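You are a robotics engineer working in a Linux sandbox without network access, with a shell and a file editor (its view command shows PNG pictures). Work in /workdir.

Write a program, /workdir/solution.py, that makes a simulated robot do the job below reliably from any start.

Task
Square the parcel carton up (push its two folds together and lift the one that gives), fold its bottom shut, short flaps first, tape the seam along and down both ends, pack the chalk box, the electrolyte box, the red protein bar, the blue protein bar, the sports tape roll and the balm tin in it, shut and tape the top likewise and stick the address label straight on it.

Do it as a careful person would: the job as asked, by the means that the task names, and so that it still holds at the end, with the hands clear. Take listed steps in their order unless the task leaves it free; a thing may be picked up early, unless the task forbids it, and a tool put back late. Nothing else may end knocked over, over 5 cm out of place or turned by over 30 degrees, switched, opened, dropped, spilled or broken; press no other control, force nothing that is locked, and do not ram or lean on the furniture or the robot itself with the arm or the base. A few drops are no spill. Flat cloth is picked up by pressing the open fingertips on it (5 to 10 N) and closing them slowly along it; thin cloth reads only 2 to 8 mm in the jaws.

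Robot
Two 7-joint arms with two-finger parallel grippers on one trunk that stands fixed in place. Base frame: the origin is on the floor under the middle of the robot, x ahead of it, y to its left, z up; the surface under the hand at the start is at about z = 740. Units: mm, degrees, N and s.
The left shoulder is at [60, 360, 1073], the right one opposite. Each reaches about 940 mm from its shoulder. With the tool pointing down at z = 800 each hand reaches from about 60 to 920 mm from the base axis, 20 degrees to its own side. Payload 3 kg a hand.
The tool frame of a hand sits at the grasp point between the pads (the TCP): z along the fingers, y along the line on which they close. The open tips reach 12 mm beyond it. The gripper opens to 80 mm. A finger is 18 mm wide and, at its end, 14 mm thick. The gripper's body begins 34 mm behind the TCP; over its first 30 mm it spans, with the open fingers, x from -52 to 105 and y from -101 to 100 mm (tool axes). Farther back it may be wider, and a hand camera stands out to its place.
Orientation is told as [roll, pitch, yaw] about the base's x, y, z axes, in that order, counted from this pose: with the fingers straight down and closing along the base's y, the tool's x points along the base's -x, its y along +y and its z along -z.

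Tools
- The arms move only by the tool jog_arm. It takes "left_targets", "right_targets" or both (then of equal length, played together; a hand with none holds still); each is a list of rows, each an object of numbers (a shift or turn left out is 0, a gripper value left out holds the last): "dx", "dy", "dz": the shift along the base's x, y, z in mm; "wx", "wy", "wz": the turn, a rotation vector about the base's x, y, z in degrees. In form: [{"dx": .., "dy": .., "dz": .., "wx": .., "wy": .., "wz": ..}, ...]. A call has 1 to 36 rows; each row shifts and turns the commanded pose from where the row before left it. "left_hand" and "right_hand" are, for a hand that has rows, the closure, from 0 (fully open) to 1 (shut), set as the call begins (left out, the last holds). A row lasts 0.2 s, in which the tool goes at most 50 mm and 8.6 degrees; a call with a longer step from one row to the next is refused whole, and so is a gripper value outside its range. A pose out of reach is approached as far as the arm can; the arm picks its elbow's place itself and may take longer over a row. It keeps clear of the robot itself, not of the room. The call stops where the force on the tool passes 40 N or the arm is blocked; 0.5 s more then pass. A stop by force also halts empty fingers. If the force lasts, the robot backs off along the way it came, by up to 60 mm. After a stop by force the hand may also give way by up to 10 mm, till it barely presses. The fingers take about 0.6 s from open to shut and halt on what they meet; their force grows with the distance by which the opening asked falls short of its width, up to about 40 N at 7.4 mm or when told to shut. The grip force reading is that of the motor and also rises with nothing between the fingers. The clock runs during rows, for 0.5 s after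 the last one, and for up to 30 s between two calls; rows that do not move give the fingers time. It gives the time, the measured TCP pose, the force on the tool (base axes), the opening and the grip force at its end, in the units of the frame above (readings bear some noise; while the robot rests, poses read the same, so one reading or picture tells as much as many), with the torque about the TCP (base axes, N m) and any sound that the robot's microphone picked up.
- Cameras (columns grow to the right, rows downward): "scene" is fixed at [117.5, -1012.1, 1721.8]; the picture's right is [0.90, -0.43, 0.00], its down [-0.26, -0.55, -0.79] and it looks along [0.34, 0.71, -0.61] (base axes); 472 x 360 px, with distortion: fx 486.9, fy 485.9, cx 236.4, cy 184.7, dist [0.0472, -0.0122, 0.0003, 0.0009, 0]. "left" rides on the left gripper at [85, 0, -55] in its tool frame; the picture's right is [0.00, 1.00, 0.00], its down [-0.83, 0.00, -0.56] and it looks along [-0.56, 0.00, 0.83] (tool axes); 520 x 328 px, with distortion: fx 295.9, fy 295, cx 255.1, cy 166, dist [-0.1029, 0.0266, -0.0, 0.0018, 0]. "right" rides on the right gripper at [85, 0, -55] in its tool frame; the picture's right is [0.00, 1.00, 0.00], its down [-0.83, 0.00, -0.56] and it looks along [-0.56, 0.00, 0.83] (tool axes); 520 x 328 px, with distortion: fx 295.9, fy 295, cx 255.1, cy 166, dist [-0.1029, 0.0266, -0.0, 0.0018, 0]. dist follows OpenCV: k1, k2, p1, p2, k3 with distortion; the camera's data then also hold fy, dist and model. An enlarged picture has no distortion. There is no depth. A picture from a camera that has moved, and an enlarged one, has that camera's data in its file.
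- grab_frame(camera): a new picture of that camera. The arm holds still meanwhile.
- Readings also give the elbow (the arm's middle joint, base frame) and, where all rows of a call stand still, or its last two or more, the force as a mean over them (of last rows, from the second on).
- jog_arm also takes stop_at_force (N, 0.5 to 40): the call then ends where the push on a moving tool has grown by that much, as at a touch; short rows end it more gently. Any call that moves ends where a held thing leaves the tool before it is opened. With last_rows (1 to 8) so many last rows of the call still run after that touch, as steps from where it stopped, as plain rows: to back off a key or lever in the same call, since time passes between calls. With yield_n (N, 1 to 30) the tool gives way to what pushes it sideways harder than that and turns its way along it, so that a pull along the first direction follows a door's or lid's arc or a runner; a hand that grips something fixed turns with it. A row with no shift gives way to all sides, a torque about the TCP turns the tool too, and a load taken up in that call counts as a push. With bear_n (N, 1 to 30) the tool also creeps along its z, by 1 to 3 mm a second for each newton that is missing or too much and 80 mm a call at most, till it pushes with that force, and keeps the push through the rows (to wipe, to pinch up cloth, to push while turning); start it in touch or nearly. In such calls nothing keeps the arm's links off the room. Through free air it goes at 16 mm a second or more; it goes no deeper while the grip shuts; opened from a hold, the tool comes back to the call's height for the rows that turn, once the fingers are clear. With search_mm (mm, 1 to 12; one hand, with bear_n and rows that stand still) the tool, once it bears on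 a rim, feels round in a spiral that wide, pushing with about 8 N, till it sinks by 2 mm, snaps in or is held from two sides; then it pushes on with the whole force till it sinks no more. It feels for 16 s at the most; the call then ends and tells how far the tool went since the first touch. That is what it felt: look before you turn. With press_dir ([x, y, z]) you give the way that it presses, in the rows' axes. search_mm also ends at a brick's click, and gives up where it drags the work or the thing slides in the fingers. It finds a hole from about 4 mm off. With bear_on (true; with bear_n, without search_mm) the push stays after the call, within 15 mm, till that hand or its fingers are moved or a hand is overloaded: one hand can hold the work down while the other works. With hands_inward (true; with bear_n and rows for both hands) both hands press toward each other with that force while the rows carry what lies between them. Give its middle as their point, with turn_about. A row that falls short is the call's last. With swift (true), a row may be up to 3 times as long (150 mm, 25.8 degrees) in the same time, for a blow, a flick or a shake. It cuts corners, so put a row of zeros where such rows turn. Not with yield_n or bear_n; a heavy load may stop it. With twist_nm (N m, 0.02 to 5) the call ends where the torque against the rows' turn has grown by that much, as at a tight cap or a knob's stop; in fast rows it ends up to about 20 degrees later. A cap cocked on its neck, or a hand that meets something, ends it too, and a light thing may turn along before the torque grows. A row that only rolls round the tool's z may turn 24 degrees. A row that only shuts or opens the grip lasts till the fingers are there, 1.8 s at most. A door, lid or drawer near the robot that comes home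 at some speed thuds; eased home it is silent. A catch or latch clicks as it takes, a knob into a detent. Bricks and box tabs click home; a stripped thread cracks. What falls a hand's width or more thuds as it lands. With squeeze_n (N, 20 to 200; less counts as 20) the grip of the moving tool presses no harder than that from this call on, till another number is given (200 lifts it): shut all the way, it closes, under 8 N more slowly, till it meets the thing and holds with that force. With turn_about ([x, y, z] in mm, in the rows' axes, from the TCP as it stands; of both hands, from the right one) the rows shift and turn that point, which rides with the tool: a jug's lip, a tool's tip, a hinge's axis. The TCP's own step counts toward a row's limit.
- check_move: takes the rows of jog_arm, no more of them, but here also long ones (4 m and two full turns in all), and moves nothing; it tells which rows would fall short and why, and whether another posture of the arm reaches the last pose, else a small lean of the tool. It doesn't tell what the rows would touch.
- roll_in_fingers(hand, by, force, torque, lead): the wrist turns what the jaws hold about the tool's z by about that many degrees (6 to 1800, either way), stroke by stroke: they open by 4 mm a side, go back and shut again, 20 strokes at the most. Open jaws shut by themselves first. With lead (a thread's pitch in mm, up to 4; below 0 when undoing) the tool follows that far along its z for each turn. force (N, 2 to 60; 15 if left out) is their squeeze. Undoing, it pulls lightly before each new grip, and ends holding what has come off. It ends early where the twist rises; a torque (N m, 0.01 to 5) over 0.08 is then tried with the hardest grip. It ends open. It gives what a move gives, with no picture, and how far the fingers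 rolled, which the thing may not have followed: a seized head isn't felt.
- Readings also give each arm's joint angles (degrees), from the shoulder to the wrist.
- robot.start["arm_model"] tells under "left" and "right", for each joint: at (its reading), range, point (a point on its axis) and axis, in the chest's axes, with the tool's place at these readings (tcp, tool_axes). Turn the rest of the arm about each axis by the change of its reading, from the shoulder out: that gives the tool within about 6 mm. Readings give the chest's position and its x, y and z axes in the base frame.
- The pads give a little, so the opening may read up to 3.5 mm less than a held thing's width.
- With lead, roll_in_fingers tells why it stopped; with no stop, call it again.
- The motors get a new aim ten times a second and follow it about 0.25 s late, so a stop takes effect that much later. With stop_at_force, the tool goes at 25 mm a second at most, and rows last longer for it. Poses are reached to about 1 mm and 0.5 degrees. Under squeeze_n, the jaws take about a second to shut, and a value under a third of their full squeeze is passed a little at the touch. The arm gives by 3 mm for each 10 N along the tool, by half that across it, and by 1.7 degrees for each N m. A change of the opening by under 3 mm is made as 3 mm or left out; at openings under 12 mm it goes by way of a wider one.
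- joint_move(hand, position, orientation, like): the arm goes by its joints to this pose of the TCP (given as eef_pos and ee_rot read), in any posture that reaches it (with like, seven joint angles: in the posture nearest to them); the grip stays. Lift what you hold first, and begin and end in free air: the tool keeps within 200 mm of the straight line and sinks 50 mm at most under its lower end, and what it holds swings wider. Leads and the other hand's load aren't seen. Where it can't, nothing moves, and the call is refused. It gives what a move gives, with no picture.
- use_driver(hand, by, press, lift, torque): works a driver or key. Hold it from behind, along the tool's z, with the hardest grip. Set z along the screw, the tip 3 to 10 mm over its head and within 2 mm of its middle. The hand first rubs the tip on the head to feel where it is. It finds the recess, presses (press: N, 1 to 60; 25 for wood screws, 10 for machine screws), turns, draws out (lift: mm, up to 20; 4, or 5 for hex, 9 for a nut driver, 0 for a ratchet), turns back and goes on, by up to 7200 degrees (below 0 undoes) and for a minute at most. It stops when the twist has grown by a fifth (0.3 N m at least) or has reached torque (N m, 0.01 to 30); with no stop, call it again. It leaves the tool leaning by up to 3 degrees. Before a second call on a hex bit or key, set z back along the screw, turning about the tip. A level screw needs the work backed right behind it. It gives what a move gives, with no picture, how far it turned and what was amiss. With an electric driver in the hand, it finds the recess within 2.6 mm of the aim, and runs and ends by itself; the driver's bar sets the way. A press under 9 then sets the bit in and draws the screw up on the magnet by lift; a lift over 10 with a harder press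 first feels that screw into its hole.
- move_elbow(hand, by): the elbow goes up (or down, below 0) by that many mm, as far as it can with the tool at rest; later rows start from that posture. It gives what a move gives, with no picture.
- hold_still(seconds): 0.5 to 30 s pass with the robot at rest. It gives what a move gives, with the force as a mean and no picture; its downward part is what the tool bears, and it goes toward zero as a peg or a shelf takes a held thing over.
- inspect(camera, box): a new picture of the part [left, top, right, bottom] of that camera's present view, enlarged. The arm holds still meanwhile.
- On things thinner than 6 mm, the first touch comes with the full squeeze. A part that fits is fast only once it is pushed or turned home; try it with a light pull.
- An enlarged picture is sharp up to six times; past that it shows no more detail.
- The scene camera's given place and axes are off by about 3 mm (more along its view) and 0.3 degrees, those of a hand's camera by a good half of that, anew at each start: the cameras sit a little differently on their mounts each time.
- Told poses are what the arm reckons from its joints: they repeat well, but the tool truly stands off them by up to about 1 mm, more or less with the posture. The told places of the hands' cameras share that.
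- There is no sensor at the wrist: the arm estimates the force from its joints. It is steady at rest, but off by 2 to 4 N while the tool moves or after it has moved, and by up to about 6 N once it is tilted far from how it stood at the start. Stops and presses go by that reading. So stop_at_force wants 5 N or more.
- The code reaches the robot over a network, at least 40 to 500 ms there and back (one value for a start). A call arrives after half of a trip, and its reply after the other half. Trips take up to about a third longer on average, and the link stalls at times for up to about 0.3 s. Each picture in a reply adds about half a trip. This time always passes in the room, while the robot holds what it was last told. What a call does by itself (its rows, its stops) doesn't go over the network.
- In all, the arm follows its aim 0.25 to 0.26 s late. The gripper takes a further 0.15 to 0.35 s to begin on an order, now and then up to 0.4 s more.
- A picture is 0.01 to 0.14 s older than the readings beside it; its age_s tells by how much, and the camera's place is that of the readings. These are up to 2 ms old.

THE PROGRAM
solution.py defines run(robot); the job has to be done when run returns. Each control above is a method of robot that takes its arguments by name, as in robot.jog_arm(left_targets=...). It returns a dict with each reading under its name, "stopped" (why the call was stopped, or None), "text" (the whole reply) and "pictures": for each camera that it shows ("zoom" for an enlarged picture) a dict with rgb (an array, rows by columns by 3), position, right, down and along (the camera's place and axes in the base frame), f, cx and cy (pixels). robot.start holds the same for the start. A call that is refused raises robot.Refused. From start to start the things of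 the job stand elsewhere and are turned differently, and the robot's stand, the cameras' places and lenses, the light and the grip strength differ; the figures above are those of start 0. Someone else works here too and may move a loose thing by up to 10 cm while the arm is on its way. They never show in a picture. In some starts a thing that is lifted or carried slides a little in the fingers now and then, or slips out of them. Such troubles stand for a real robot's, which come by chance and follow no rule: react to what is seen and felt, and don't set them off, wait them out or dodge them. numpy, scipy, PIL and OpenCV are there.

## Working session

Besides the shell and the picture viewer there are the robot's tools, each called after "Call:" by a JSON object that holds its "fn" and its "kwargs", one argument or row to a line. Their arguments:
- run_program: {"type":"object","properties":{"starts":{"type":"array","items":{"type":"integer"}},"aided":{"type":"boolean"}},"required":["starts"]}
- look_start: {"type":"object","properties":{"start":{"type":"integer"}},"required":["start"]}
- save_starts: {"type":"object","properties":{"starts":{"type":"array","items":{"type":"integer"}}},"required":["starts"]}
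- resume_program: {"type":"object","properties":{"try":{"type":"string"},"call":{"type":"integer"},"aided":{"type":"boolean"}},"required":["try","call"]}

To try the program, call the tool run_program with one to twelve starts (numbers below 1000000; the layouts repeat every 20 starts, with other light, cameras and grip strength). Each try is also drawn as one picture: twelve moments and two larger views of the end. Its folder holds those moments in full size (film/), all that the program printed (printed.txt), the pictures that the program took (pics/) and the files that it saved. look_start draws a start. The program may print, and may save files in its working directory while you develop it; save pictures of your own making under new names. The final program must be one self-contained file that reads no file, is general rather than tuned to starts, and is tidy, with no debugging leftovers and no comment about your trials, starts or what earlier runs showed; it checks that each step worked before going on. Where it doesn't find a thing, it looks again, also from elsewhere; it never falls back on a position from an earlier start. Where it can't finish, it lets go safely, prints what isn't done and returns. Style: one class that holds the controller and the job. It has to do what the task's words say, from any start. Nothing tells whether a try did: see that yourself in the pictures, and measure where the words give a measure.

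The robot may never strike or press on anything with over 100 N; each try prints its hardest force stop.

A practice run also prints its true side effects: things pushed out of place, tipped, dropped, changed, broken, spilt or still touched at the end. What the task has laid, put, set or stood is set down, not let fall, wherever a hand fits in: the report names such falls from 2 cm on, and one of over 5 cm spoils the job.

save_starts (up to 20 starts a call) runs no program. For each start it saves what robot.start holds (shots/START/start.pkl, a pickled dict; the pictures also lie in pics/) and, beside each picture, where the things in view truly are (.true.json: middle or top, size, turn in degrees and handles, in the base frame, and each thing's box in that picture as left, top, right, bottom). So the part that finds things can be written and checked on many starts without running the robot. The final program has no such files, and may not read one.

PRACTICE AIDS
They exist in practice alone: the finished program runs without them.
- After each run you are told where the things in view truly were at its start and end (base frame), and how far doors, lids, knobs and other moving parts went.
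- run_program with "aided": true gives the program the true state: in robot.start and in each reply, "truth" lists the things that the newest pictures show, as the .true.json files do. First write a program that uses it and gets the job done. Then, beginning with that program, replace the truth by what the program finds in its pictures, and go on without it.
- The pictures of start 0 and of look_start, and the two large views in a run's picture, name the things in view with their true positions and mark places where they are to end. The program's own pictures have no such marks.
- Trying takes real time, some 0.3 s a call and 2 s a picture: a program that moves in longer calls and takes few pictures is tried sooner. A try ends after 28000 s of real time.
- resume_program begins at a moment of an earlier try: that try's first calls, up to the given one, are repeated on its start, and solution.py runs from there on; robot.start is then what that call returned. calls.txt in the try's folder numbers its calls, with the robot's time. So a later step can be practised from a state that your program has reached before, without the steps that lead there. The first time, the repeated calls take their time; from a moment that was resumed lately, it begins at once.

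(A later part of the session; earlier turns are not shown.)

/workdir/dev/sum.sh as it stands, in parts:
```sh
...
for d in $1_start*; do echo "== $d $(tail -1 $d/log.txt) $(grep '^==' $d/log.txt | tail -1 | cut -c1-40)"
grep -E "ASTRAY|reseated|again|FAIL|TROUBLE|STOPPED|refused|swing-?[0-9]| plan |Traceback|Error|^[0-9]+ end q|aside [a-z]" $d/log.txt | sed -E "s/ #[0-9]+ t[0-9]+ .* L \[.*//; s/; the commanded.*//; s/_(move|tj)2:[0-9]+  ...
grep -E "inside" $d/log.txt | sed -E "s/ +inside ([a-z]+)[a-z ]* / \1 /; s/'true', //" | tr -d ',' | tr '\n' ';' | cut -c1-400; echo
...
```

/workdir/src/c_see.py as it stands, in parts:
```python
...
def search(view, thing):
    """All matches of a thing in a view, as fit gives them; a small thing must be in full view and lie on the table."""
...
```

Call:
{"fn": "run_program", "kwargs": {
  "starts": [42,175,180,181,182,183,184,185,186,187,188,189],
  "aided": true
}}

```text
start 42: the program ran to its end; ended at 1340 s after 662 calls; force stops 0; side effects: none; picture: runs/097_start42/film.png
truly, at the start (base frame, mm): parcel carton middle [638.0, 65.0, 742.0], turned -90.0 degrees; chalk box middle [781.0, 230.0, 757.0], turned -137.0 degrees; parcel carton inside top [593.0, 65.0, 828.0], turned -90.0 degrees; electrolyte box middle [664.0, 394.0, 753.0], turned -116.0 degrees; red protein bar middle [500.0, 233.0, 749.0], turned -135.0 degrees; blue protein bar middle [462.0, 345.0, 749.0], turned 85.0 degrees; sports tape roll middle [777.0, 352.0, 752.0], turned -139.0 degrees; balm tin middle [608.0, 276.0, 751.0], turned 174.0 degrees; address label middle [713.0, -465.0, 815.0], turned -90.0 degrees; parcel carton back wall middle [638.0, -105.0, 752.0], turned to 178.0 degrees (shut 90.0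, open 0.0); parcel carton back bottom flap middle [544.0, -105.0, 752.0], turned to 0.0 degrees (shut 90.0, open 0.0); parcel carton back top flap middle [732.0, -105.0, 752.0], turned to 0.0 degrees (shut 90.0, open 0.0); red tape gun middle [637.0, -306.0, 769.0], turned 2.0 degrees; parcel carton front bottom flap middle [544.0, 65.0, 742.0], turned to 0.0 degrees (shut 90.0, open 0.0); parcel carton left wall middle [638.0, 100.0, 749.0], turned to 2.0 degrees (shut 90.0, open 0.0); parcel carton front top flap middle [732.0, 65.0, 742.0], turned to 0.0 degrees (shut 90.0, open 0.0)
truly, at the end (base frame, mm): parcel carton middle [682.0, 34.0, 792.0], turned -55.0 degrees; chalk box middle [651.0, 12.0, 760.0], turned -144.0 degrees; electrolyte box middle [581.0, -37.0, 757.0], turned 36.0 degrees; blue protein bar middle [581.0, -37.0, 798.0], turned -145.0 degrees; balm tin middle [639.0, 4.0, 813.0], turned -152.0 degrees; address label middle [713.0, -465.0, 815.0], turned -90.0 degrees
truly, parts that move: parcel carton back wall turns from 90 (shut) to 0 (open) degrees: 178 at the start, 46.7 to 178 on the way, 90.2 at the end; parcel carton back bottom flap turns from 90 (shut) to 0 (open) degrees: 0 at the start, -2.4 to 90.3 on the way, 89.9 at the end; parcel carton back top flap turns from 90 (shut) to 0 (open) degrees: 0 at the start, -1.8 to 67.5 on the way, 38 at the end; parcel carton front bottom flap turns from 90 (shut) to 0 (open) degrees: 0 at the start, -2 to 90.3 on the way, 89.9 at the end; parcel carton left wall turns from 90 (shut) to 0 (open) degrees: 2 at the start, 2 to 133.3 on the way, 89.8 at the end; parcel carton front top flap turns from 90 (shut) to 0 (open) degrees: 0 at the start, -1.9 to 1.4 on the way, -1.4 at the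 end; parcel carton right wall turns from 90 (shut) to 0 (open) degrees: 2 at the start, 2 to 133.3 on the way, 89.8 at the end; parcel carton right top flap turns from 90 (shut) to 0 (open) degrees: -0 at the start, -0 to 119.9 on the way, 86.3 at the end
Trouble in trying to turn the carton over: right hand out of reach, approached as far as the arm can: row 1 (row 1: joint 7 at its end (1 is at the shoulder); short by 4.0 mm and 0.0 degrees)
Trouble in trying to pack the chalk box: stopped in row 4 (left hand): the held thing left the tool; the commanded pose is now the measured one
Trouble in trying to fold the top shut: right hand out of reach, approached as far as the arm can: row 3 (row 3: the arm is stretched; short by 14.0 mm and 4.0 degrees)
Trouble in trying to fold the top shut: right hand out of reach, approached as far as the arm can: row 4 (row 4: the arm is stretched; short by 24.0 mm and 7.0 degrees)
Trouble in trying to fold the top shut: right hand out of reach, approached as far as the arm can: row 3 (row 3: the arm is stretched; short by 13.0 mm and 3.0 degrees)
Trouble in trying to fold the top shut: right hand out of reach, approached as far as the arm can: row 3 (row 3: the arm is stretched; short by 12.0 mm and 3.0 degrees)
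Not done: fold the top shut, tape the top, take the label, stick the label on, put the tape gun back.

start 175: the program ran to its end; ended at 1377 s after 740 calls; force stops 0; side effects: none; picture: runs/097_start175/film.png
truly, at the start (base frame, mm): parcel carton middle [551.0, -26.0, 742.0], turned -58.0 degrees; chalk box middle [803.0, 107.0, 757.0], turned -80.0 degrees; parcel carton inside top [513.0, -50.0, 828.0], turned -58.0 degrees; electrolyte box middle [591.0, 251.0, 753.0], turned 12.0 degrees; red protein bar middle [687.0, 169.0, 749.0], turned -88.0 degrees; blue protein bar middle [665.0, 428.0, 749.0], turned -173.0 degrees; sports tape roll middle [441.0, 266.0, 752.0], turned 55.0 degrees; balm tin middle [491.0, 371.0, 751.0], turned 150.0 degrees; address label middle [545.0, -510.0, 815.0], turned -111.0 degrees; parcel carton back wall middle [641.0, -171.0, 752.0], turned to 178.0 degrees (shut 90.0, open 0.0); parcel carton back top flap middle [720.0, -122.0, 752.0], turned to 0.0 degrees (shut 90.0, open 0.0); parcel carton back bottom flap middle [561.0, -220.0, 752.0], turned to 0.0 degrees (shut 90.0, open 0.0); parcel carton right bottom flap middle [583.0, -248.0, 745.0], turned to -0.0 degrees (shut 90.0, open 0.0); parcel carton front top flap middle [631.0, 23.0, 742.0], turned to 0.0 degrees (shut 90.0, open 0.0); parcel carton left wall middle [533.0, 3.0, 749.0], turned to 2.0 degrees (shut 90.0, open 0.0); red tape gun middle [673.0, -353.0, 769.0], turned 3.0 degrees
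truly, at the end (base frame, mm): parcel carton middle [610.0, -3.0, 792.0], turned -61.0 degrees; address label middle [493.0, -68.0, 845.0], turned 29.0 degrees
truly, parts that move: parcel carton back wall turns from 90 (shut) to 0 (open) degrees: 178 at the start, 47.1 to 178 on the way, 90.1 at the end; parcel carton back top flap turns from 90 (shut) to 0 (open) degrees: 0 at the start, -2.9 to 90.3 on the way, 90.2 at the end; parcel carton back bottom flap turns from 90 (shut) to 0 (open) degrees: 0 at the start, -2.4 to 90.3 on the way, 90 at the end; parcel carton right bottom flap turns from 90 (shut) to 0 (open) degrees: -0 at the start, -0 to 119.9 on the way, 89.7 at the end; parcel carton front top flap turns from 90 (shut) to 0 (open) degrees: 0 at the start, -1.8 to 90.3 on the way, 90.2 at the end; parcel carton left wall turns from 90 (shut) to 0 (open) degrees: 2 at the start, 2 to 132.9 on the way, 89.9 at the end; parcel carton left top flap turns from 90 (shut) to 0 (open) degrees: 0 at the start, 0 to 119.9 on the way, 89.9 at the end; parcel carton left bottom flap turns from 90 (shut) to 0 (open) degrees: 0 at the start, -0.2 to 120.2 on the way, 89.7 at the end
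Trouble in trying to pack the sports tape roll: stopped in row 5 (left hand): the held thing left the tool; the commanded pose is now the measured one
The parcel is packed, taped and labelled.

start 180: the program ran to its end; ended at 1307 s after 700 calls; force stops 0; side effects: none; picture: runs/097_start180/film.png
truly, at the start (base frame, mm): parcel carton middle [511.0, 104.0, 742.0], turned -73.0 degrees; chalk box middle [691.0, 191.0, 757.0], turned -91.0 degrees; parcel carton inside top [469.0, 90.0, 828.0], turned -73.0 degrees; electrolyte box middle [543.0, 334.0, 753.0], turned 51.0 degrees; red protein bar middle [706.0, 300.0, 749.0], turned -167.0 degrees; blue protein bar middle [786.0, 417.0, 749.0], turned -5.0 degrees; sports tape roll middle [580.0, 469.0, 752.0], turned 17.0 degrees; balm tin middle [642.0, 392.0, 751.0], turned 94.0 degrees; address label middle [665.0, -468.0, 815.0], turned -75.0 degrees; parcel carton left top flap middle [587.0, 164.0, 749.0], turned to 0.0 degrees (shut 90.0, open 0.0); parcel carton left wall middle [501.0, 137.0, 749.0], turned to 2.0 degrees (shut 90.0, open 0.0); parcel carton back bottom flap middle [472.0, -86.0, 752.0], turned to 0.0 degrees (shut 90.0, open 0.0); parcel carton front top flap middle [601.0, 131.0, 742.0], turned to 0.0 degrees (shut 90.0, open 0.0); parcel carton right bottom flap middle [486.0, -119.0, 745.0], turned to -0.0 degrees (shut 90.0, open 0.0); parcel carton front bottom flap middle [422.0, 76.0, 742.0], turned to 0.0 degrees (shut 90.0, open 0.0); parcel carton back wall middle [562.0, -59.0, 752.0], turned to 178.0 degrees (shut 90.0, open 0.0)
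truly, at the end (base frame, mm): parcel carton middle [620.0, 54.0, 792.0], turned -57.0 degrees; address label middle [511.0, -17.0, 845.0], turned 32.0 degrees
truly, parts that move: parcel carton left top flap turns from 90 (shut) to 0 (open) degrees: 0 at the start, 0 to 120.2 on the way, 89.9 at the end; parcel carton left wall turns from 90 (shut) to 0 (open) degrees: 2 at the start, 2 to 132.9 on the way, 90 at the end; parcel carton back bottom flap turns from 90 (shut) to 0 (open) degrees: 0 at the start, -2.3 to 90.3 on the way, 90 at the end; parcel carton front top flap turns from 90 (shut) to 0 (open) degrees: 0 at the start, -2 to 90.3 on the way, 90.2 at the end; parcel carton right bottom flap turns from 90 (shut) to 0 (open) degrees: -0 at the start, -0.2 to 118.7 on the way, 89.7 at the end; parcel carton front bottom flap turns from 90 (shut) to 0 (open) degrees: 0 at the start, -2.8 to 90.3 on the way, 90 at the end; parcel carton back wall turns from 90 (shut) to 0 (open) degrees: 178 at the start, 47.1 to 178 on the way, 90 at the end; parcel carton back top flap turns from 90 (shut) to 0 (open) degrees: 0 at the start, -1.5 to 90.3 on the way, 90.2 at the end
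The parcel is packed, taped and labelled.

start 181: the program ran to its end; ended at 1263 s after 709 calls; force stops 0; side effects: none; picture: runs/097_start181/film.png
truly, at the start (base frame, mm): parcel carton middle [546.0, 3.0, 742.0], turned -90.0 degrees; chalk box middle [511.0, 180.0, 757.0], turned -9.0 degrees; parcel carton inside top [501.0, 3.0, 828.0], turned -90.0 degrees; electrolyte box middle [708.0, 193.0, 753.0], turned 92.0 degrees; red protein bar middle [404.0, 189.0, 749.0], turned 68.0 degrees; blue protein bar middle [753.0, 55.0, 749.0], turned 24.0 degrees; sports tape roll middle [513.0, 303.0, 752.0], turned 113.0 degrees; balm tin middle [510.0, 398.0, 751.0], turned 117.0 degrees; address label middle [661.0, -542.0, 815.0], turned -101.0 degrees; parcel carton back bottom flap middle [451.0, -166.0, 752.0], turned to 0.0 degrees (shut 90.0, open 0.0); parcel carton back wall middle [545.0, -167.0, 752.0], turned to 178.0 degrees (shut 90.0, open 0.0); parcel carton right bottom flap middle [455.0, -202.0, 745.0], turned to -0.0 degrees (shut 90.0, open 0.0); parcel carton right wall middle [545.0, -202.0, 745.0], turned to 2.0 degrees (shut 90.0, open 0.0); parcel carton back top flap middle [639.0, -167.0, 752.0], turned to 0.0 degrees (shut 90.0, open 0.0); red tape gun middle [530.0, -363.0, 769.0], turned -13.0 degrees; parcel carton front bottom flap middle [452.0, 3.0, 742.0], turned to 0.0 degrees (shut 90.0, open 0.0)
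truly, at the end (base frame, mm): parcel carton middle [590.0, -2.0, 792.0], turned -61.0 degrees; address label middle [476.0, -67.0, 845.0], turned 29.0 degrees
truly, parts that move: parcel carton back bottom flap turns from 90 (shut) to 0 (open) degrees: 0 at the start, -1.7 to 90.3 on the way, 90 at the end; parcel carton back wall turns from 90 (shut) to 0 (open) degrees: 178 at the start, 47 to 178 on the way, 90.1 at the end; parcel carton right bottom flap turns from 90 (shut) to 0 (open) degrees: -0 at the start, -0.1 to 119.5 on the way, 89.7 at the end; parcel carton right wall turns from 90 (shut) to 0 (open) degrees: 2 at the start, 2 to 133 on the way, 89.9 at the end; parcel carton back top flap turns from 90 (shut) to 0 (open) degrees: 0 at the start, -1.4 to 90.3 on the way, 90.2 at the end; parcel carton front bottom flap turns from 90 (shut) to 0 (open) degrees: 0 at the start, -2.2 to 90.3 on the way, 90 at the end; parcel carton left bottom flap turns from 90 (shut) to 0 (open) degrees: 0 at the start, -0.3 to 120 on the way, 89.7 at the end; parcel carton left wall turns from 90 (shut) to 0 (open) degrees: 2 at the start, 2 to 133 on the way, 89.9 at the end
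The parcel is packed, taped and labelled.

start 182: the program ran to its end; ended at 1279 s after 641 calls; force stops 0; side effects: none; picture: runs/097_start182/film.png
truly, at the start (base frame, mm): parcel carton middle [638.0, 65.0, 742.0], turned -90.0 degrees; chalk box middle [781.0, 230.0, 757.0], turned -137.0 degrees; parcel carton inside top [593.0, 65.0, 828.0], turned -90.0 degrees; electrolyte box middle [664.0, 394.0, 753.0], turned -116.0 degrees; red protein bar middle [500.0, 233.0, 749.0], turned -135.0 degrees; blue protein bar middle [462.0, 345.0, 749.0], turned 85.0 degrees; sports tape roll middle [777.0, 352.0, 752.0], turned -139.0 degrees; balm tin middle [608.0, 276.0, 751.0], turned 174.0 degrees; address label middle [713.0, -465.0, 815.0], turned -90.0 degrees; parcel carton back wall middle [638.0, -105.0, 752.0], turned to 178.0 degrees (shut 90.0, open 0.0); parcel carton right wall middle [638.0, -140.0, 745.0], turned to 2.0 degrees (shut 90.0, open 0.0); parcel carton back bottom flap middle [544.0, -105.0, 752.0], turned to 0.0 degrees (shut 90.0, open 0.0); parcel carton right bottom flap middle [548.0, -140.0, 745.0], turned to -0.0 degrees (shut 90.0, open 0.0); parcel carton back top flap middle [732.0, -105.0, 752.0], turned to 0.0 degrees (shut 90.0, open 0.0); red tape gun middle [637.0, -306.0, 769.0], turned 2.0 degrees; parcel carton front bottom flap middle [544.0, 65.0, 742.0], turned to 0.0 degrees (shut 90.0, open 0.0)
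truly, at the end (base frame, mm): parcel carton middle [677.0, 28.0, 792.0], turned -56.0 degrees; chalk box middle [642.0, 5.0, 760.0], turned -146.0 degrees; electrolyte box middle [573.0, -41.0, 757.0], turned 34.0 degrees; blue protein bar middle [572.0, -41.0, 798.0], turned -146.0 degrees; balm tin middle [632.0, -3.0, 813.0], turned -154.0 degrees; address label middle [713.0, -465.0, 815.0], turned -90.0 degrees; parcel carton back top flap middle [555.0, -54.0, 877.0], turned to 38.2 degrees (shut 90.0, open 0.0)
truly, parts that move: parcel carton back wall turns from 90 (shut) to 0 (open) degrees: 178 at the start, 46.6 to 178 on the way, 90.1 at the end; parcel carton right wall turns from 90 (shut) to 0 (open) degrees: 2 at the start, 2 to 133.4 on the way, 89.9 at the end; parcel carton back bottom flap turns from 90 (shut) to 0 (open) degrees: 0 at the start, -1.9 to 90.3 on the way, 89.9 at the end; parcel carton right bottom flap turns from 90 (shut) to 0 (open) degrees: -0 at the start, -0 to 120 on the way, 89.7 at the end; parcel carton back top flap turns from 90 (shut) to 0 (open) degrees: 0 at the start, -3.5 to 67.8 on the way, 38.2 at the end; parcel carton front bottom flap turns from 90 (shut) to 0 (open) degrees: 0 at the start, -1.5 to 90.3 on the way, 89.9 at the end; parcel carton left wall turns from 90 (shut) to 0 (open) degrees: 2 at the start, 2 to 133.4 on the way, 89.9 at the end; parcel carton front top flap turns from 90 (shut) to 0 (open) degrees: 0 at the start, -1.4 to 1.2 on the way, -1.1 at the end
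Trouble in trying to tape the bottom: stopped in row 3 (right hand): the held thing left the tool; the commanded pose is now the measured one
Trouble in trying to turn the carton over: right hand out of reach, approached as far as the arm can: row 1 (row 1: joint 7 at its end (1 is at the shoulder); short by 4.0 mm and 0.0 degrees)
Trouble in trying to fold the top shut: right hand out of reach, approached as far as the arm can: row 3 (row 3: the arm is stretched; short by 16.0 mm and 5.0 degrees)
Trouble in trying to fold the top shut: right hand out of reach, approached as far as the arm can: row 3 (row 3: the arm is stretched; short by 8.0 mm and 2.0 degrees)
Trouble in trying to fold the top shut: right hand out of reach, approached as far as the arm can: row 4 (row 4: the arm is stretched; short by 28.0 mm and 8.0 degrees)
Trouble in trying to fold the top shut: right hand out of reach, approached as far as the arm can: row 4 (row 4: the arm is stretched; short by 26.0 mm and 8.0 degrees)
Not done: fold the top shut, tape the top, take the label, stick the label on, put the tape gun back.

start 183: the program ran to its end; ended at 1285 s after 680 calls; force stops 0; side effects: none; picture: runs/097_start183/film.png
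truly, at the start (base frame, mm): parcel carton middle [602.0, 20.0, 742.0], turned -81.0 degrees; chalk box middle [758.0, 235.0, 757.0], turned 157.0 degrees; parcel carton inside top [558.0, 13.0, 828.0], turned -81.0 degrees; electrolyte box middle [404.0, 171.0, 753.0], turned -87.0 degrees; red protein bar middle [363.0, 53.0, 749.0], turned -101.0 degrees; blue protein bar middle [512.0, 212.0, 749.0], turned 79.0 degrees; sports tape roll middle [477.0, 374.0, 752.0], turned 87.0 degrees; balm tin middle [560.0, 391.0, 751.0], turned 105.0 degrees; address label middle [640.0, -514.0, 815.0], turned -85.0 degrees; parcel carton back wall middle [628.0, -148.0, 752.0], turned to 178.0 degrees (shut 90.0, open 0.0); parcel carton back bottom flap middle [535.0, -162.0, 752.0], turned to 0.0 degrees (shut 90.0, open 0.0); parcel carton right bottom flap middle [544.0, -196.0, 745.0], turned to -0.0 degrees (shut 90.0, open 0.0); parcel carton back top flap middle [721.0, -134.0, 752.0], turned to 0.0 degrees (shut 90.0, open 0.0); red tape gun middle [586.0, -333.0, 769.0], turned -7.0 degrees; parcel carton front bottom flap middle [509.0, 6.0, 742.0], turned to 0.0 degrees (shut 90.0, open 0.0); parcel carton left wall middle [596.0, 55.0, 749.0], turned to 2.0 degrees (shut 90.0, open 0.0)
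truly, at the end (base frame, mm): parcel carton middle [599.0, -4.0, 792.0], turned -60.0 degrees; address label middle [487.0, -68.0, 845.0], turned 30.0 degrees
truly, parts that move: parcel carton back wall turns from 90 (shut) to 0 (open) degrees: 178 at the start, 47 to 178 on the way, 90.2 at the end; parcel carton back bottom flap turns from 90 (shut) to 0 (open) degrees: 0 at the start, -2.3 to 90.3 on the way, 90 at the end; parcel carton right bottom flap turns from 90 (shut) to 0 (open) degrees: -0 at the start, -0.3 to 120.1 on the way, 89.7 at the end; parcel carton back top flap turns from 90 (shut) to 0 (open) degrees: 0 at the start, -2.9 to 90.3 on the way, 90.2 at the end; parcel carton front bottom flap turns from 90 (shut) to 0 (open) degrees: 0 at the start, -2.3 to 90.3 on the way, 90 at the end; parcel carton left wall turns from 90 (shut) to 0 (open) degrees: 2 at the start, 2 to 133 on the way, 89.8 at the end; parcel carton left bottom flap turns from 90 (shut) to 0 (open) degrees: 0 at the start, -0.5 to 120.3 on the way, 89.7 at the end; parcel carton left top flap turns from 90 (shut) to 0 (open) degrees: 0 at the start, 0 to 120.2 on the way, 89.9 at the end
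The parcel is packed, taped and labelled.

start 184: the program ran to its end; ended at 1399 s after 691 calls; force stops 0; side effects: none; picture: runs/097_start184/film.png
truly, at the start (base frame, mm): parcel carton middle [488.0, 65.0, 742.0], turned -90.0 degrees; chalk box middle [519.0, 475.0, 757.0], turned 150.0 degrees; parcel carton inside top [443.0, 65.0, 828.0], turned -90.0 degrees; electrolyte box middle [626.0, 402.0, 753.0], turned -99.0 degrees; red protein bar middle [570.0, 239.0, 749.0], turned -102.0 degrees; blue protein bar middle [410.0, 431.0, 749.0], turned -109.0 degrees; sports tape roll middle [677.0, 268.0, 752.0], turned -38.0 degrees; balm tin middle [513.0, 369.0, 751.0], turned -104.0 degrees; address label middle [563.0, -465.0, 815.0], turned -90.0 degrees; parcel carton back wall middle [488.0, -105.0, 752.0], turned to 178.0 degrees (shut 90.0, open 0.0); parcel carton back bottom flap middle [394.0, -105.0, 752.0], turned to 0.0 degrees (shut 90.0, open 0.0); parcel carton back top flap middle [582.0, -105.0, 752.0], turned to 0.0 degrees (shut 90.0, open 0.0); parcel carton left wall middle [488.0, 100.0, 749.0], turned to 2.0 degrees (shut 90.0, open 0.0); parcel carton front bottom flap middle [394.0, 65.0, 742.0], turned to 0.0 degrees (shut 90.0, open 0.0); parcel carton front top flap middle [582.0, 65.0, 742.0], turned to 0.0 degrees (shut 90.0, open 0.0); parcel carton left bottom flap middle [398.0, 100.0, 749.0], turned to 0.0 degrees (shut 90.0, open 0.0)
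truly, at the end (base frame, mm): parcel carton middle [596.0, 21.0, 792.0], turned -61.0 degrees; address label middle [483.0, -42.0, 845.0], turned 29.0 degrees
truly, parts that move: parcel carton back wall turns from 90 (shut) to 0 (open) degrees: 178 at the start, 46.8 to 178 on the way, 90.1 at the end; parcel carton back bottom flap turns from 90 (shut) to 0 (open) degrees: 0 at the start, -2.2 to 90.3 on the way, 90 at the end; parcel carton back top flap turns from 90 (shut) to 0 (open) degrees: 0 at the start, -2.9 to 90.3 on the way, 90.2 at the end; parcel carton left wall turns from 90 (shut) to 0 (open) degrees: 2 at the start, 2 to 133.2 on the way, 89.9 at the end; parcel carton front bottom flap turns from 90 (shut) to 0 (open) degrees: 0 at the start, -2.1 to 90.3 on the way, 90 at the end; parcel carton front top flap turns from 90 (shut) to 0 (open) degrees: 0 at the start, -1.6 to 90.3 on the way, 90.2 at the end; parcel carton left bottom flap turns from 90 (shut) to 0 (open) degrees: 0 at the start, -0.7 to 120.4 on the way, 89.7 at the end; parcel carton right wall turns from 90 (shut) to 0 (open) degrees: 2 at the start, 2 to 133.2 on the way, 89.9 at the end
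The parcel is packed, taped and labelled.

start 185: the program ran to its end; ended at 1226 s after 638 calls; force stops 0; side effects: none; picture: runs/097_start185/film.png
truly, at the start (base frame, mm): parcel carton middle [620.0, 30.0, 742.0], turned -96.0 degrees; chalk box middle [808.0, 212.0, 757.0], turned 80.0 degrees; parcel carton inside top [575.0, 35.0, 828.0], turned -96.0 degrees; electrolyte box middle [538.0, 422.0, 753.0], turned -69.0 degrees; red protein bar middle [535.0, 228.0, 749.0], turned 115.0 degrees; blue protein bar middle [708.0, 267.0, 749.0], turned -101.0 degrees; sports tape roll middle [645.0, 424.0, 752.0], turned -83.0 degrees; balm tin middle [727.0, 390.0, 751.0], turned 159.0 degrees; address label middle [633.0, -514.0, 815.0], turned -107.0 degrees; parcel carton back top flap middle [695.0, -149.0, 752.0], turned to 0.0 degrees (shut 90.0, open 0.0); parcel carton back wall middle [602.0, -139.0, 752.0], turned to 178.0 degrees (shut 90.0, open 0.0); parcel carton back bottom flap middle [508.0, -129.0, 752.0], turned to 0.0 degrees (shut 90.0, open 0.0); parcel carton front top flap middle [713.0, 20.0, 742.0], turned to 0.0 degrees (shut 90.0, open 0.0); parcel carton left top flap middle [713.0, 55.0, 749.0], turned to 0.0 degrees (shut 90.0, open 0.0); parcel carton left wall middle [623.0, 65.0, 749.0], turned to 2.0 degrees (shut 90.0, open 0.0); red tape gun middle [683.0, -350.0, 769.0], turned 0.0 degrees
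truly, at the end (base frame, mm): parcel carton middle [680.0, 10.0, 792.0], turned -55.0 degrees; chalk box middle [651.0, -12.0, 760.0], turned 35.0 degrees; electrolyte box middle [579.0, -62.0, 757.0], turned -144.0 degrees; red protein bar middle [578.0, -60.0, 779.0], turned 36.0 degrees; blue protein bar middle [580.0, -62.0, 798.0], turned -145.0 degrees; balm tin middle [637.0, -20.0, 813.0], turned -165.0 degrees; address label middle [633.0, -514.0, 815.0], turned -107.0 degrees
truly, parts that move: parcel carton back top flap turns from 90 (shut) to 0 (open) degrees: 0 at the start, -3.1 to 67.2 on the way, 38 at the end; parcel carton back wall turns from 90 (shut) to 0 (open) degrees: 178 at the start, 46.7 to 178 on the way, 90.1 at the end; parcel carton back bottom flap turns from 90 (shut) to 0 (open) degrees: 0 at the start, -2.2 to 90.3 on the way, 89.9 at the end; parcel carton front top flap turns from 90 (shut) to 0 (open) degrees: 0 at the start, -2.8 to 0.7 on the way, -1.4 at the end; parcel carton left top flap turns from 90 (shut) to 0 (open) degrees: 0 at the start, 0 to 120.1 on the way, 86.2 at the end; parcel carton left wall turns from 90 (shut) to 0 (open) degrees: 2 at the start, 2 to 133.3 on the way, 89.9 at the end; parcel carton right wall turns from 90 (shut) to 0 (open) degrees: 2 at the start, 2 to 133.3 on the way, 89.9 at the end; parcel carton front bottom flap turns from 90 (shut) to 0 (open) degrees: 0 at the start, -2 to 90.3 on the way, 89.9 at the end
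Trouble in trying to turn the carton over: right hand out of reach, approached as far as the arm can: row 16 (row 16: the arm is stretched; short by 6.0 mm and 2.0 degrees)
Trouble in trying to fold the top shut: right hand out of reach, approached as far as the arm can: row 2 (row 2: the arm is stretched; short by 11.0 mm and 3.0 degrees)
Trouble in trying to fold the top shut: right hand out of reach, approached as far as the arm can: row 3 (row 3: the arm is stretched; short by 28.0 mm and 8.0 degrees)
Trouble in trying to fold the top shut: right hand out of reach, approached as far as the arm can: row 3 (row 3: the arm is stretched; short by 27.0 mm and 8.0 degrees)
Trouble in trying to fold the top shut: right hand out of reach, approached as far as the arm can: row 3 (row 3: the arm is stretched; short by 10.0 mm and 3.0 degrees)
Not done: fold the top shut, tape the top, take the label, stick the label on, put the tape gun back.

start 186: the program ran to its end; ended at 1392 s after 678 calls; force stops 0; side effects: none; picture: runs/097_start186/film.png
truly, at the start (base frame, mm): parcel carton middle [438.0, 65.0, 742.0], turned -90.0 degrees; chalk box middle [661.0, 186.0, 757.0], turned 110.0 degrees; parcel carton inside top [393.0, 65.0, 828.0], turned -90.0 degrees; electrolyte box middle [588.0, 417.0, 753.0], turned 66.0 degrees; red protein bar middle [304.0, 367.0, 749.0], turned 71.0 degrees; blue protein bar middle [439.0, 227.0, 749.0], turned 19.0 degrees; sports tape roll middle [598.0, 275.0, 752.0], turned 23.0 degrees; balm tin middle [440.0, 392.0, 751.0], turned -114.0 degrees; address label middle [513.0, -465.0, 815.0], turned -90.0 degrees; leaflet middle [807.0, -25.0, 873.0], turned -90.0 degrees; parcel carton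 back top flap middle [532.0, -105.0, 752.0], turned to 0.0 degrees (shut 90.0, open 0.0); parcel carton front top flap middle [532.0, 65.0, 742.0], turned to 0.0 degrees (shut 90.0, open 0.0); parcel carton left top flap middle [528.0, 100.0, 749.0], turned to 0.0 degrees (shut 90.0, open 0.0); parcel carton back wall middle [438.0, -105.0, 752.0], turned to 178.0 degrees (shut 90.0, open 0.0); parcel carton left wall middle [438.0, 100.0, 749.0], turned to 2.0 degrees (shut 90.0, open 0.0); parcel carton right wall middle [438.0, -140.0, 745.0], turned to 2.0 degrees (shut 90.0, open 0.0)
truly, at the end (base frame, mm): parcel carton middle [555.0, 0.0, 792.0], turned -60.0 degrees; address label middle [444.0, -65.0, 845.0], turned 30.0 degrees
truly, parts that move: parcel carton back top flap turns from 90 (shut) to 0 (open) degrees: 0 at the start, -2.4 to 90.3 on the way, 90.2 at the end; parcel carton front top flap turns from 90 (shut) to 0 (open) degrees: 0 at the start, -2.3 to 90.3 on the way, 90.2 at the end; parcel carton left top flap turns from 90 (shut) to 0 (open) degrees: 0 at the start, 0 to 120.3 on the way, 89.9 at the end; parcel carton back wall turns from 90 (shut) to 0 (open) degrees: 178 at the start, 46.9 to 178 on the way, 90.1 at the end; parcel carton left wall turns from 90 (shut) to 0 (open) degrees: 2 at the start, 2 to 133.1 on the way, 89.9 at the end; parcel carton right wall turns from 90 (shut) to 0 (open) degrees: 2 at the start, 2 to 133.1 on the way, 89.9 at the end; parcel carton right top flap turns from 90 (shut) to 0 (open) degrees: -0 at the start, -0 to 118.9 on the way, 89.9 at the end; parcel carton right bottom flap turns from 90 (shut) to 0 (open) degrees: -0 at the start, -0.2 to 120.1 on the way, 89.7 at the end
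The parcel is packed, taped and labelled.

start 187: the program ran to its end; ended at 1378 s after 757 calls; force stops 0; side effects: none; picture: runs/097_start187/film.png
truly, at the start (base frame, mm): parcel carton middle [456.0, 113.0, 742.0], turned -87.0 degrees; chalk box middle [623.0, 224.0, 757.0], turned 122.0 degrees; parcel carton inside top [411.0, 110.0, 828.0], turned -87.0 degrees; electrolyte box middle [390.0, 329.0, 753.0], turned 46.0 degrees; red protein bar middle [302.0, 433.0, 749.0], turned 143.0 degrees; blue protein bar middle [395.0, 511.0, 749.0], turned -84.0 degrees; sports tape roll middle [633.0, 379.0, 752.0], turned -94.0 degrees; balm tin middle [520.0, 412.0, 751.0], turned -19.0 degrees; address label middle [458.0, -406.0, 815.0], turned -94.0 degrees; parcel carton back top flap middle [558.0, -52.0, 752.0], turned to 0.0 degrees (shut 90.0, open 0.0); parcel carton back wall middle [465.0, -57.0, 752.0], turned to 178.0 degrees (shut 90.0, open 0.0); parcel carton front top flap middle [549.0, 118.0, 742.0], turned to 0.0 degrees (shut 90.0, open 0.0); parcel carton left top flap middle [544.0, 153.0, 749.0], turned to 0.0 degrees (shut 90.0, open 0.0); parcel carton left wall middle [454.0, 148.0, 749.0], turned to 2.0 degrees (shut 90.0, open 0.0); parcel carton back bottom flap middle [371.0, -62.0, 752.0], turned to 0.0 degrees (shut 90.0, open 0.0); parcel carton front bottom flap middle [362.0, 108.0, 742.0], turned to 0.0 degrees (shut 90.0, open 0.0)
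truly, at the end (base frame, mm): parcel carton middle [565.0, 44.0, 792.0], turned -61.0 degrees; address label middle [452.0, -17.0, 845.0], turned 28.0 degrees; parcel carton left top flap middle [451.0, 71.0, 839.0], turned to 89.9 degrees (shut 90.0, open 0.0)
truly, parts that move: parcel carton back top flap turns from 90 (shut) to 0 (open) degrees: 0 at the start, -3.4 to 90.3 on the way, 90.2 at the end; parcel carton back wall turns from 90 (shut) to 0 (open) degrees: 178 at the start, 47.2 to 178 on the way, 90.1 at the end; parcel carton front top flap turns from 90 (shut) to 0 (open) degrees: 0 at the start, -2.7 to 90.3 on the way, 90.2 at the end; parcel carton left top flap turns from 90 (shut) to 0 (open) degrees: 0 at the start, 0 to 120.1 on the way, 89.9 at the end; parcel carton left wall turns from 90 (shut) to 0 (open) degrees: 2 at the start, 2 to 132.8 on the way, 89.9 at the end; parcel carton back bottom flap turns from 90 (shut) to 0 (open) degrees: 0 at the start, -1.6 to 90.3 on the way, 90 at the end; parcel carton front bottom flap turns from 90 (shut) to 0 (open) degrees: 0 at the start, -2.2 to 90.3 on the way, 90 at the end; parcel carton right wall turns from 90 (shut) to 0 (open) degrees: 2 at the start, 2 to 132.8 on the way, 89.9 at the end
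Trouble in trying to pack the blue protein bar: stopped in row 1 (left hand): the held thing left the tool; the commanded pose is now the measured one
Trouble in trying to pack the blue protein bar: stopped in row 5 (left hand): the held thing left the tool; the commanded pose is now the measured one
The parcel is packed, taped and labelled.

start 188: the program ran to its end; ended at 1320 s after 630 calls; force stops 0; side effects: none; picture: runs/097_start188/film.png
truly, at the start (base frame, mm): parcel carton middle [661.0, 30.0, 742.0], turned -117.0 degrees; chalk box middle [561.0, 460.0, 757.0], turned -175.0 degrees; parcel carton inside top [621.0, 50.0, 828.0], turned -117.0 degrees; electrolyte box middle [722.0, 309.0, 753.0], turned 175.0 degrees; red protein bar middle [549.0, 341.0, 749.0], turned 23.0 degrees; blue protein bar middle [822.0, 171.0, 749.0], turned -81.0 degrees; sports tape roll middle [732.0, 475.0, 752.0], turned 108.0 degrees; balm tin middle [500.0, 251.0, 751.0], turned -15.0 degrees; address label middle [794.0, -465.0, 815.0], turned -93.0 degrees; parcel carton back bottom flap middle [500.0, -79.0, 752.0], turned to 0.0 degrees (shut 90.0, open 0.0); parcel carton back wall middle [584.0, -121.0, 752.0], turned to 178.0 degrees (shut 90.0, open 0.0); parcel carton front bottom flap middle [577.0, 73.0, 742.0], turned to 0.0 degrees (shut 90.0, open 0.0); parcel carton left bottom flap middle [597.0, 102.0, 749.0], turned to 0.0 degrees (shut 90.0, open 0.0); parcel carton back top flap middle [667.0, -164.0, 752.0], turned to 0.0 degrees (shut 90.0, open 0.0); parcel carton left wall middle [677.0, 62.0, 749.0], turned to 2.0 degrees (shut 90.0, open 0.0); parcel carton front top flap middle [744.0, -12.0, 742.0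], turned to 0.0 degrees (shut 90.0, open 0.0)
truly, at the end (base frame, mm): parcel carton middle [682.0, 8.0, 792.0], turned -55.0 degrees; chalk box middle [650.0, -16.0, 760.0], turned -145.0 degrees; electrolyte box middle [581.0, -62.0, 757.0], turned 35.0 degrees; blue protein bar middle [581.0, -64.0, 798.0], turned -145.0 degrees; balm tin middle [641.0, -23.0, 813.0], turned 8.0 degrees; address label middle [794.0, -465.0, 815.0], turned -93.0 degrees
truly, parts that move: parcel carton back bottom flap turns from 90 (shut) to 0 (open) degrees: 0 at the start, -2.2 to 90.3 on the way, 89.9 at the end; parcel carton back wall turns from 90 (shut) to 0 (open) degrees: 178 at the start, 46.7 to 178 on the way, 90.1 at the end; parcel carton front bottom flap turns from 90 (shut) to 0 (open) degrees: 0 at the start, -1.8 to 90.3 on the way, 89.9 at the end; parcel carton left bottom flap turns from 90 (shut) to 0 (open) degrees: 0 at the start, -0.5 to 120.3 on the way, 89.7 at the end; parcel carton back top flap turns from 90 (shut) to 0 (open) degrees: 0 at the start, -2 to 67.4 on the way, 38.1 at the end; parcel carton left wall turns from 90 (shut) to 0 (open) degrees: 2 at the start, 2 to 133.3 on the way, 89.9 at the end; parcel carton front top flap turns from 90 (shut) to 0 (open) degrees: 0 at the start, -3.1 to 0.9 on the way, -1.5 at the end; parcel carton left top flap turns from 90 (shut) to 0 (open) degrees: 0 at the start, 0 to 120.1 on the way, 86.2 at the end
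Trouble in trying to turn the carton over: right hand out of reach, approached as far as the arm can: row 1 (row 1: joint 7 at its end (1 is at the shoulder); short by 5.0 mm and 0.0 degrees)
Trouble in trying to fold the top shut: right hand out of reach, approached as far as the arm can: row 3 (row 3: the arm is stretched; short by 13.0 mm and 3.0 degrees)
Trouble in trying to fold the top shut: right hand out of reach, approached as far as the arm can: row 3 (row 3: the arm is stretched; short by 28.0 mm and 8.0 degrees)
Trouble in trying to fold the top shut: right hand out of reach, approached as far as the arm can: row 3 (row 3: the arm is stretched; short by 25.0 mm and 7.0 degrees)
Trouble in trying to fold the top shut: right hand out of reach, approached as far as the arm can: row 4 (row 4: the arm is stretched; short by 23.0 mm and 7.0 degrees)
Not done: fold the top shut, tape the top, take the label, stick the label on, put the tape gun back.

start 189: the program ran to its end; ended at 1424 s after 760 calls; force stops 0; side effects: none; picture: runs/097_start189/film.png
truly, at the start (base frame, mm): parcel carton middle [438.0, 115.0, 742.0], turned -90.0 degrees; chalk box middle [640.0, 169.0, 757.0], turned 108.0 degrees; parcel carton inside top [393.0, 115.0, 828.0], turned -90.0 degrees; electrolyte box middle [589.0, 455.0, 753.0], turned 145.0 degrees; red protein bar middle [308.0, 375.0, 749.0], turned 122.0 degrees; blue protein bar middle [417.0, 302.0, 749.0], turned -99.0 degrees; sports tape roll middle [390.0, 461.0, 752.0], turned 96.0 degrees; balm tin middle [529.0, 316.0, 751.0], turned -11.0 degrees; address label middle [513.0, -415.0, 815.0], turned -90.0 degrees; leaflet middle [807.0, 25.0, 873.0], turned -90.0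 degrees; parcel carton back top flap middle [532.0, -55.0, 752.0], turned to 0.0 degrees (shut 90.0, open 0.0); parcel carton front top flap middle [532.0, 115.0, 742.0], turned to 0.0 degrees (shut 90.0, open 0.0); parcel carton left top flap middle [528.0, 150.0, 749.0], turned to 0.0 degrees (shut 90.0, open 0.0); parcel carton back wall middle [438.0, -55.0, 752.0], turned to 178.0 degrees (shut 90.0, open 0.0); parcel carton left wall middle [438.0, 150.0, 749.0], turned to 2.0 degrees (shut 90.0, open 0.0); parcel carton back bottom flap middle [344.0, -55.0, 752.0], turned to 0.0 degrees (shut 90.0, open 0.0)
truly, at the end (base frame, mm): parcel carton middle [561.0, 25.0, 792.0], turned -61.0 degrees; address label middle [448.0, -39.0, 845.0], turned 28.0 degrees
truly, parts that move: parcel carton back top flap turns from 90 (shut) to 0 (open) degrees: 0 at the start, -2.9 to 90.3 on the way, 90.2 at the end; parcel carton front top flap turns from 90 (shut) to 0 (open) degrees: 0 at the start, -2.5 to 90.3 on the way, 90.2 at the end; parcel carton left top flap turns from 90 (shut) to 0 (open) degrees: 0 at the start, 0 to 120.2 on the way, 89.9 at the end; parcel carton back wall turns from 90 (shut) to 0 (open) degrees: 178 at the start, 46.7 to 178 on the way, 90.1 at the end; parcel carton left wall turns from 90 (shut) to 0 (open) degrees: 2 at the start, 2 to 133.3 on the way, 89.9 at the end; parcel carton back bottom flap turns from 90 (shut) to 0 (open) degrees: 0 at the start, -2.8 to 90.3 on the way, 90 at the end; parcel carton right top flap turns from 90 (shut) to 0 (open) degrees: -0 at the start, -0 to 120.1 on the way, 89.9 at the end; parcel carton right wall turns from 90 (shut) to 0 (open) degrees: 2 at the start, 2 to 133.3 on the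 way, 89.9 at the end
The parcel is packed, taped and labelled.
```

```bash
cd /workdir; cd runs; for d in 097_start*; do echo "== $d $(grep -oE 'site \[[^]]*\]' $d/log.txt)"; grep -E -A1 "ASTRAY|reseated|again" $d/log.txt | grep -E "ASTRAY|reseated|again|see SHUT" | sed -E "s/ #[0-9]+ t[0-9]+ / /; s/ o[0-9.]+ m/ m/g; s/err.*//; s/^[0-9]+ +//" | cut -c1-100 | tr '\n' ';' | tr -s ' '; echo; done
```

```text
== 097_start175 site [530. -45.]
ASTRAY 126 [20. 5. 0.];see SHUT189 q0.99 [533, -51, 118] ;reseated [608, -2, 792] -61.0 90 L [5,-4,14] m39 R [8,-1,14] m46;see SHUT105 q0.99 [532, -46, 118] ;
== 097_start180 site [530. -20.]
ASTRAY 126 [20. 5. 0.];see SHUT189 q0.99 [532, -25, 119] ;reseated [610, 22, 792] -62.0 90 L [5,-1,13] m36 R [8,-2,15] m54;see SHUT105 q0.99 [532, -21, 118] ;
== 097_start181 site [510. -45.]
ASTRAY 126 [20. 5. 0.];see SHUT189 q0.99 [513, -50, 117] ;reseated [588, -1, 792] -61.0 90 L [4,-3,13] m36 R [6,2,12] m48;see SHUT105 q0.98 [513, -45, 118] ;
== 097_start182 site [580. -15.]
ASTRAY 126 [20. 5. 0.];ASTRAY 126 [20. 5. 0.];
== 097_start183 site [520. -45.]
ASTRAY 126 [20. 5. 0.];see SHUT189 q0.99 [523, -51, 117] ;reseated [597, -2, 792] -61.0 90 L [5,-2,12] m38 R [5,0,11] m47;see SHUT105 q0.98 [523, -44, 118] ;
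== 097_start184 site [515. -20.]
ASTRAY 126 [20. 5. 0.];reseated [593, 22, 792] -62.0 90 L [2,-3,16] m34 R [6,0,13] m51;see SHUT105 q0.99 [517, -20, 117] ;
== 097_start185 site [580. -40.]
ASTRAY 126 [20. 5. 0.];ASTRAY 126 [20. 5. 0.];
== 097_start186 site [475. -45.]
ASTRAY 126 [20. 5. 0.];see SHUT189 q0.99 [479, -51, 118] ;reseated [553, -2, 792] -61.0 90 L [0,-1,18] m31 R [6,1,11] m41;see SHUT105 q0.99 [478, -45, 118] ;
== 097_start187 site [485. -35.]
ASTRAY 126 [20. 5. 0.];see SHUT189 q0.99 [488, -42, 118] ;reseated [563, 7, 792] -61.0 90 L [8,-3,16] m30 R [6,5,15] m44;see SHUT105 q0.99 [488, -35, 117] ;
== 097_start188 site [580. -40.]
ASTRAY 126 [20. 5. 0.];ASTRAY 126 [20. 5. 0.];
== 097_start189 site [480. -35.]
ASTRAY 126 [20. 5. 0.];see SHUT189 q0.99 [484, -44, 117] ;reseated [558, 9, 792] -62.0 90 L [3,0,17] m31 R [7,2,15] m43;see SHUT105 q0.99 [482, -35, 117] ;
== 097_start42 site [580. -15.]
ASTRAY 126 [20. 5. 0.];ASTRAY 126 [20. 5. 0.];
```

```bash
cd /workdir/runs; echo "carton shift over packing (true), per item"; for f in 09[167]_start*/log.txt; do grep -E "^[0-9]+ (stands|in) " $f | tail -n +2 | python3 -c "
import sys,re
P=[re.search(r't\d+ \[(-?\d+), (-?\d+), \d+\] (-?[\d.]+)',l) for l in sys.stdin]
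P=[tuple(float(p.group(i)) for i in (1,2,3)) if p else None for p in P]
o=['%d:%d,%d'%(k,b[0]-a[0],b[1]-a[1]) for k,(a,b) in enumerate(zip(P,P[1:])) if a and b and abs(b[0]-a[0])+abs(b[1]-a[1])>4]
if o: print('$f'[9:-8],'x%d'%([p for p in P if p][0][0]-78),*o,end=' | ')"; done
```

```text
carton shift over packing (true), per item
140 x534 3:3,2 | 145 x582 2:3,2 | 146 x478 0:5,3 1:6,3 2:7,4 3:7,4 | 148 x584 2:5,3 | 149 x483 0:4,2 1:6,3 | 151 x534 1:3,2 2:5,2 3:5,2 | 153 x484 0:4,2 1:5,3 2:7,4 3:7,4 | 154 x483 1:4,1 2:3,2 3:3,2 | 173 x483 0:4,1 | 179 x492 2:3,2 | 189 x494 3:3,2 | 
```

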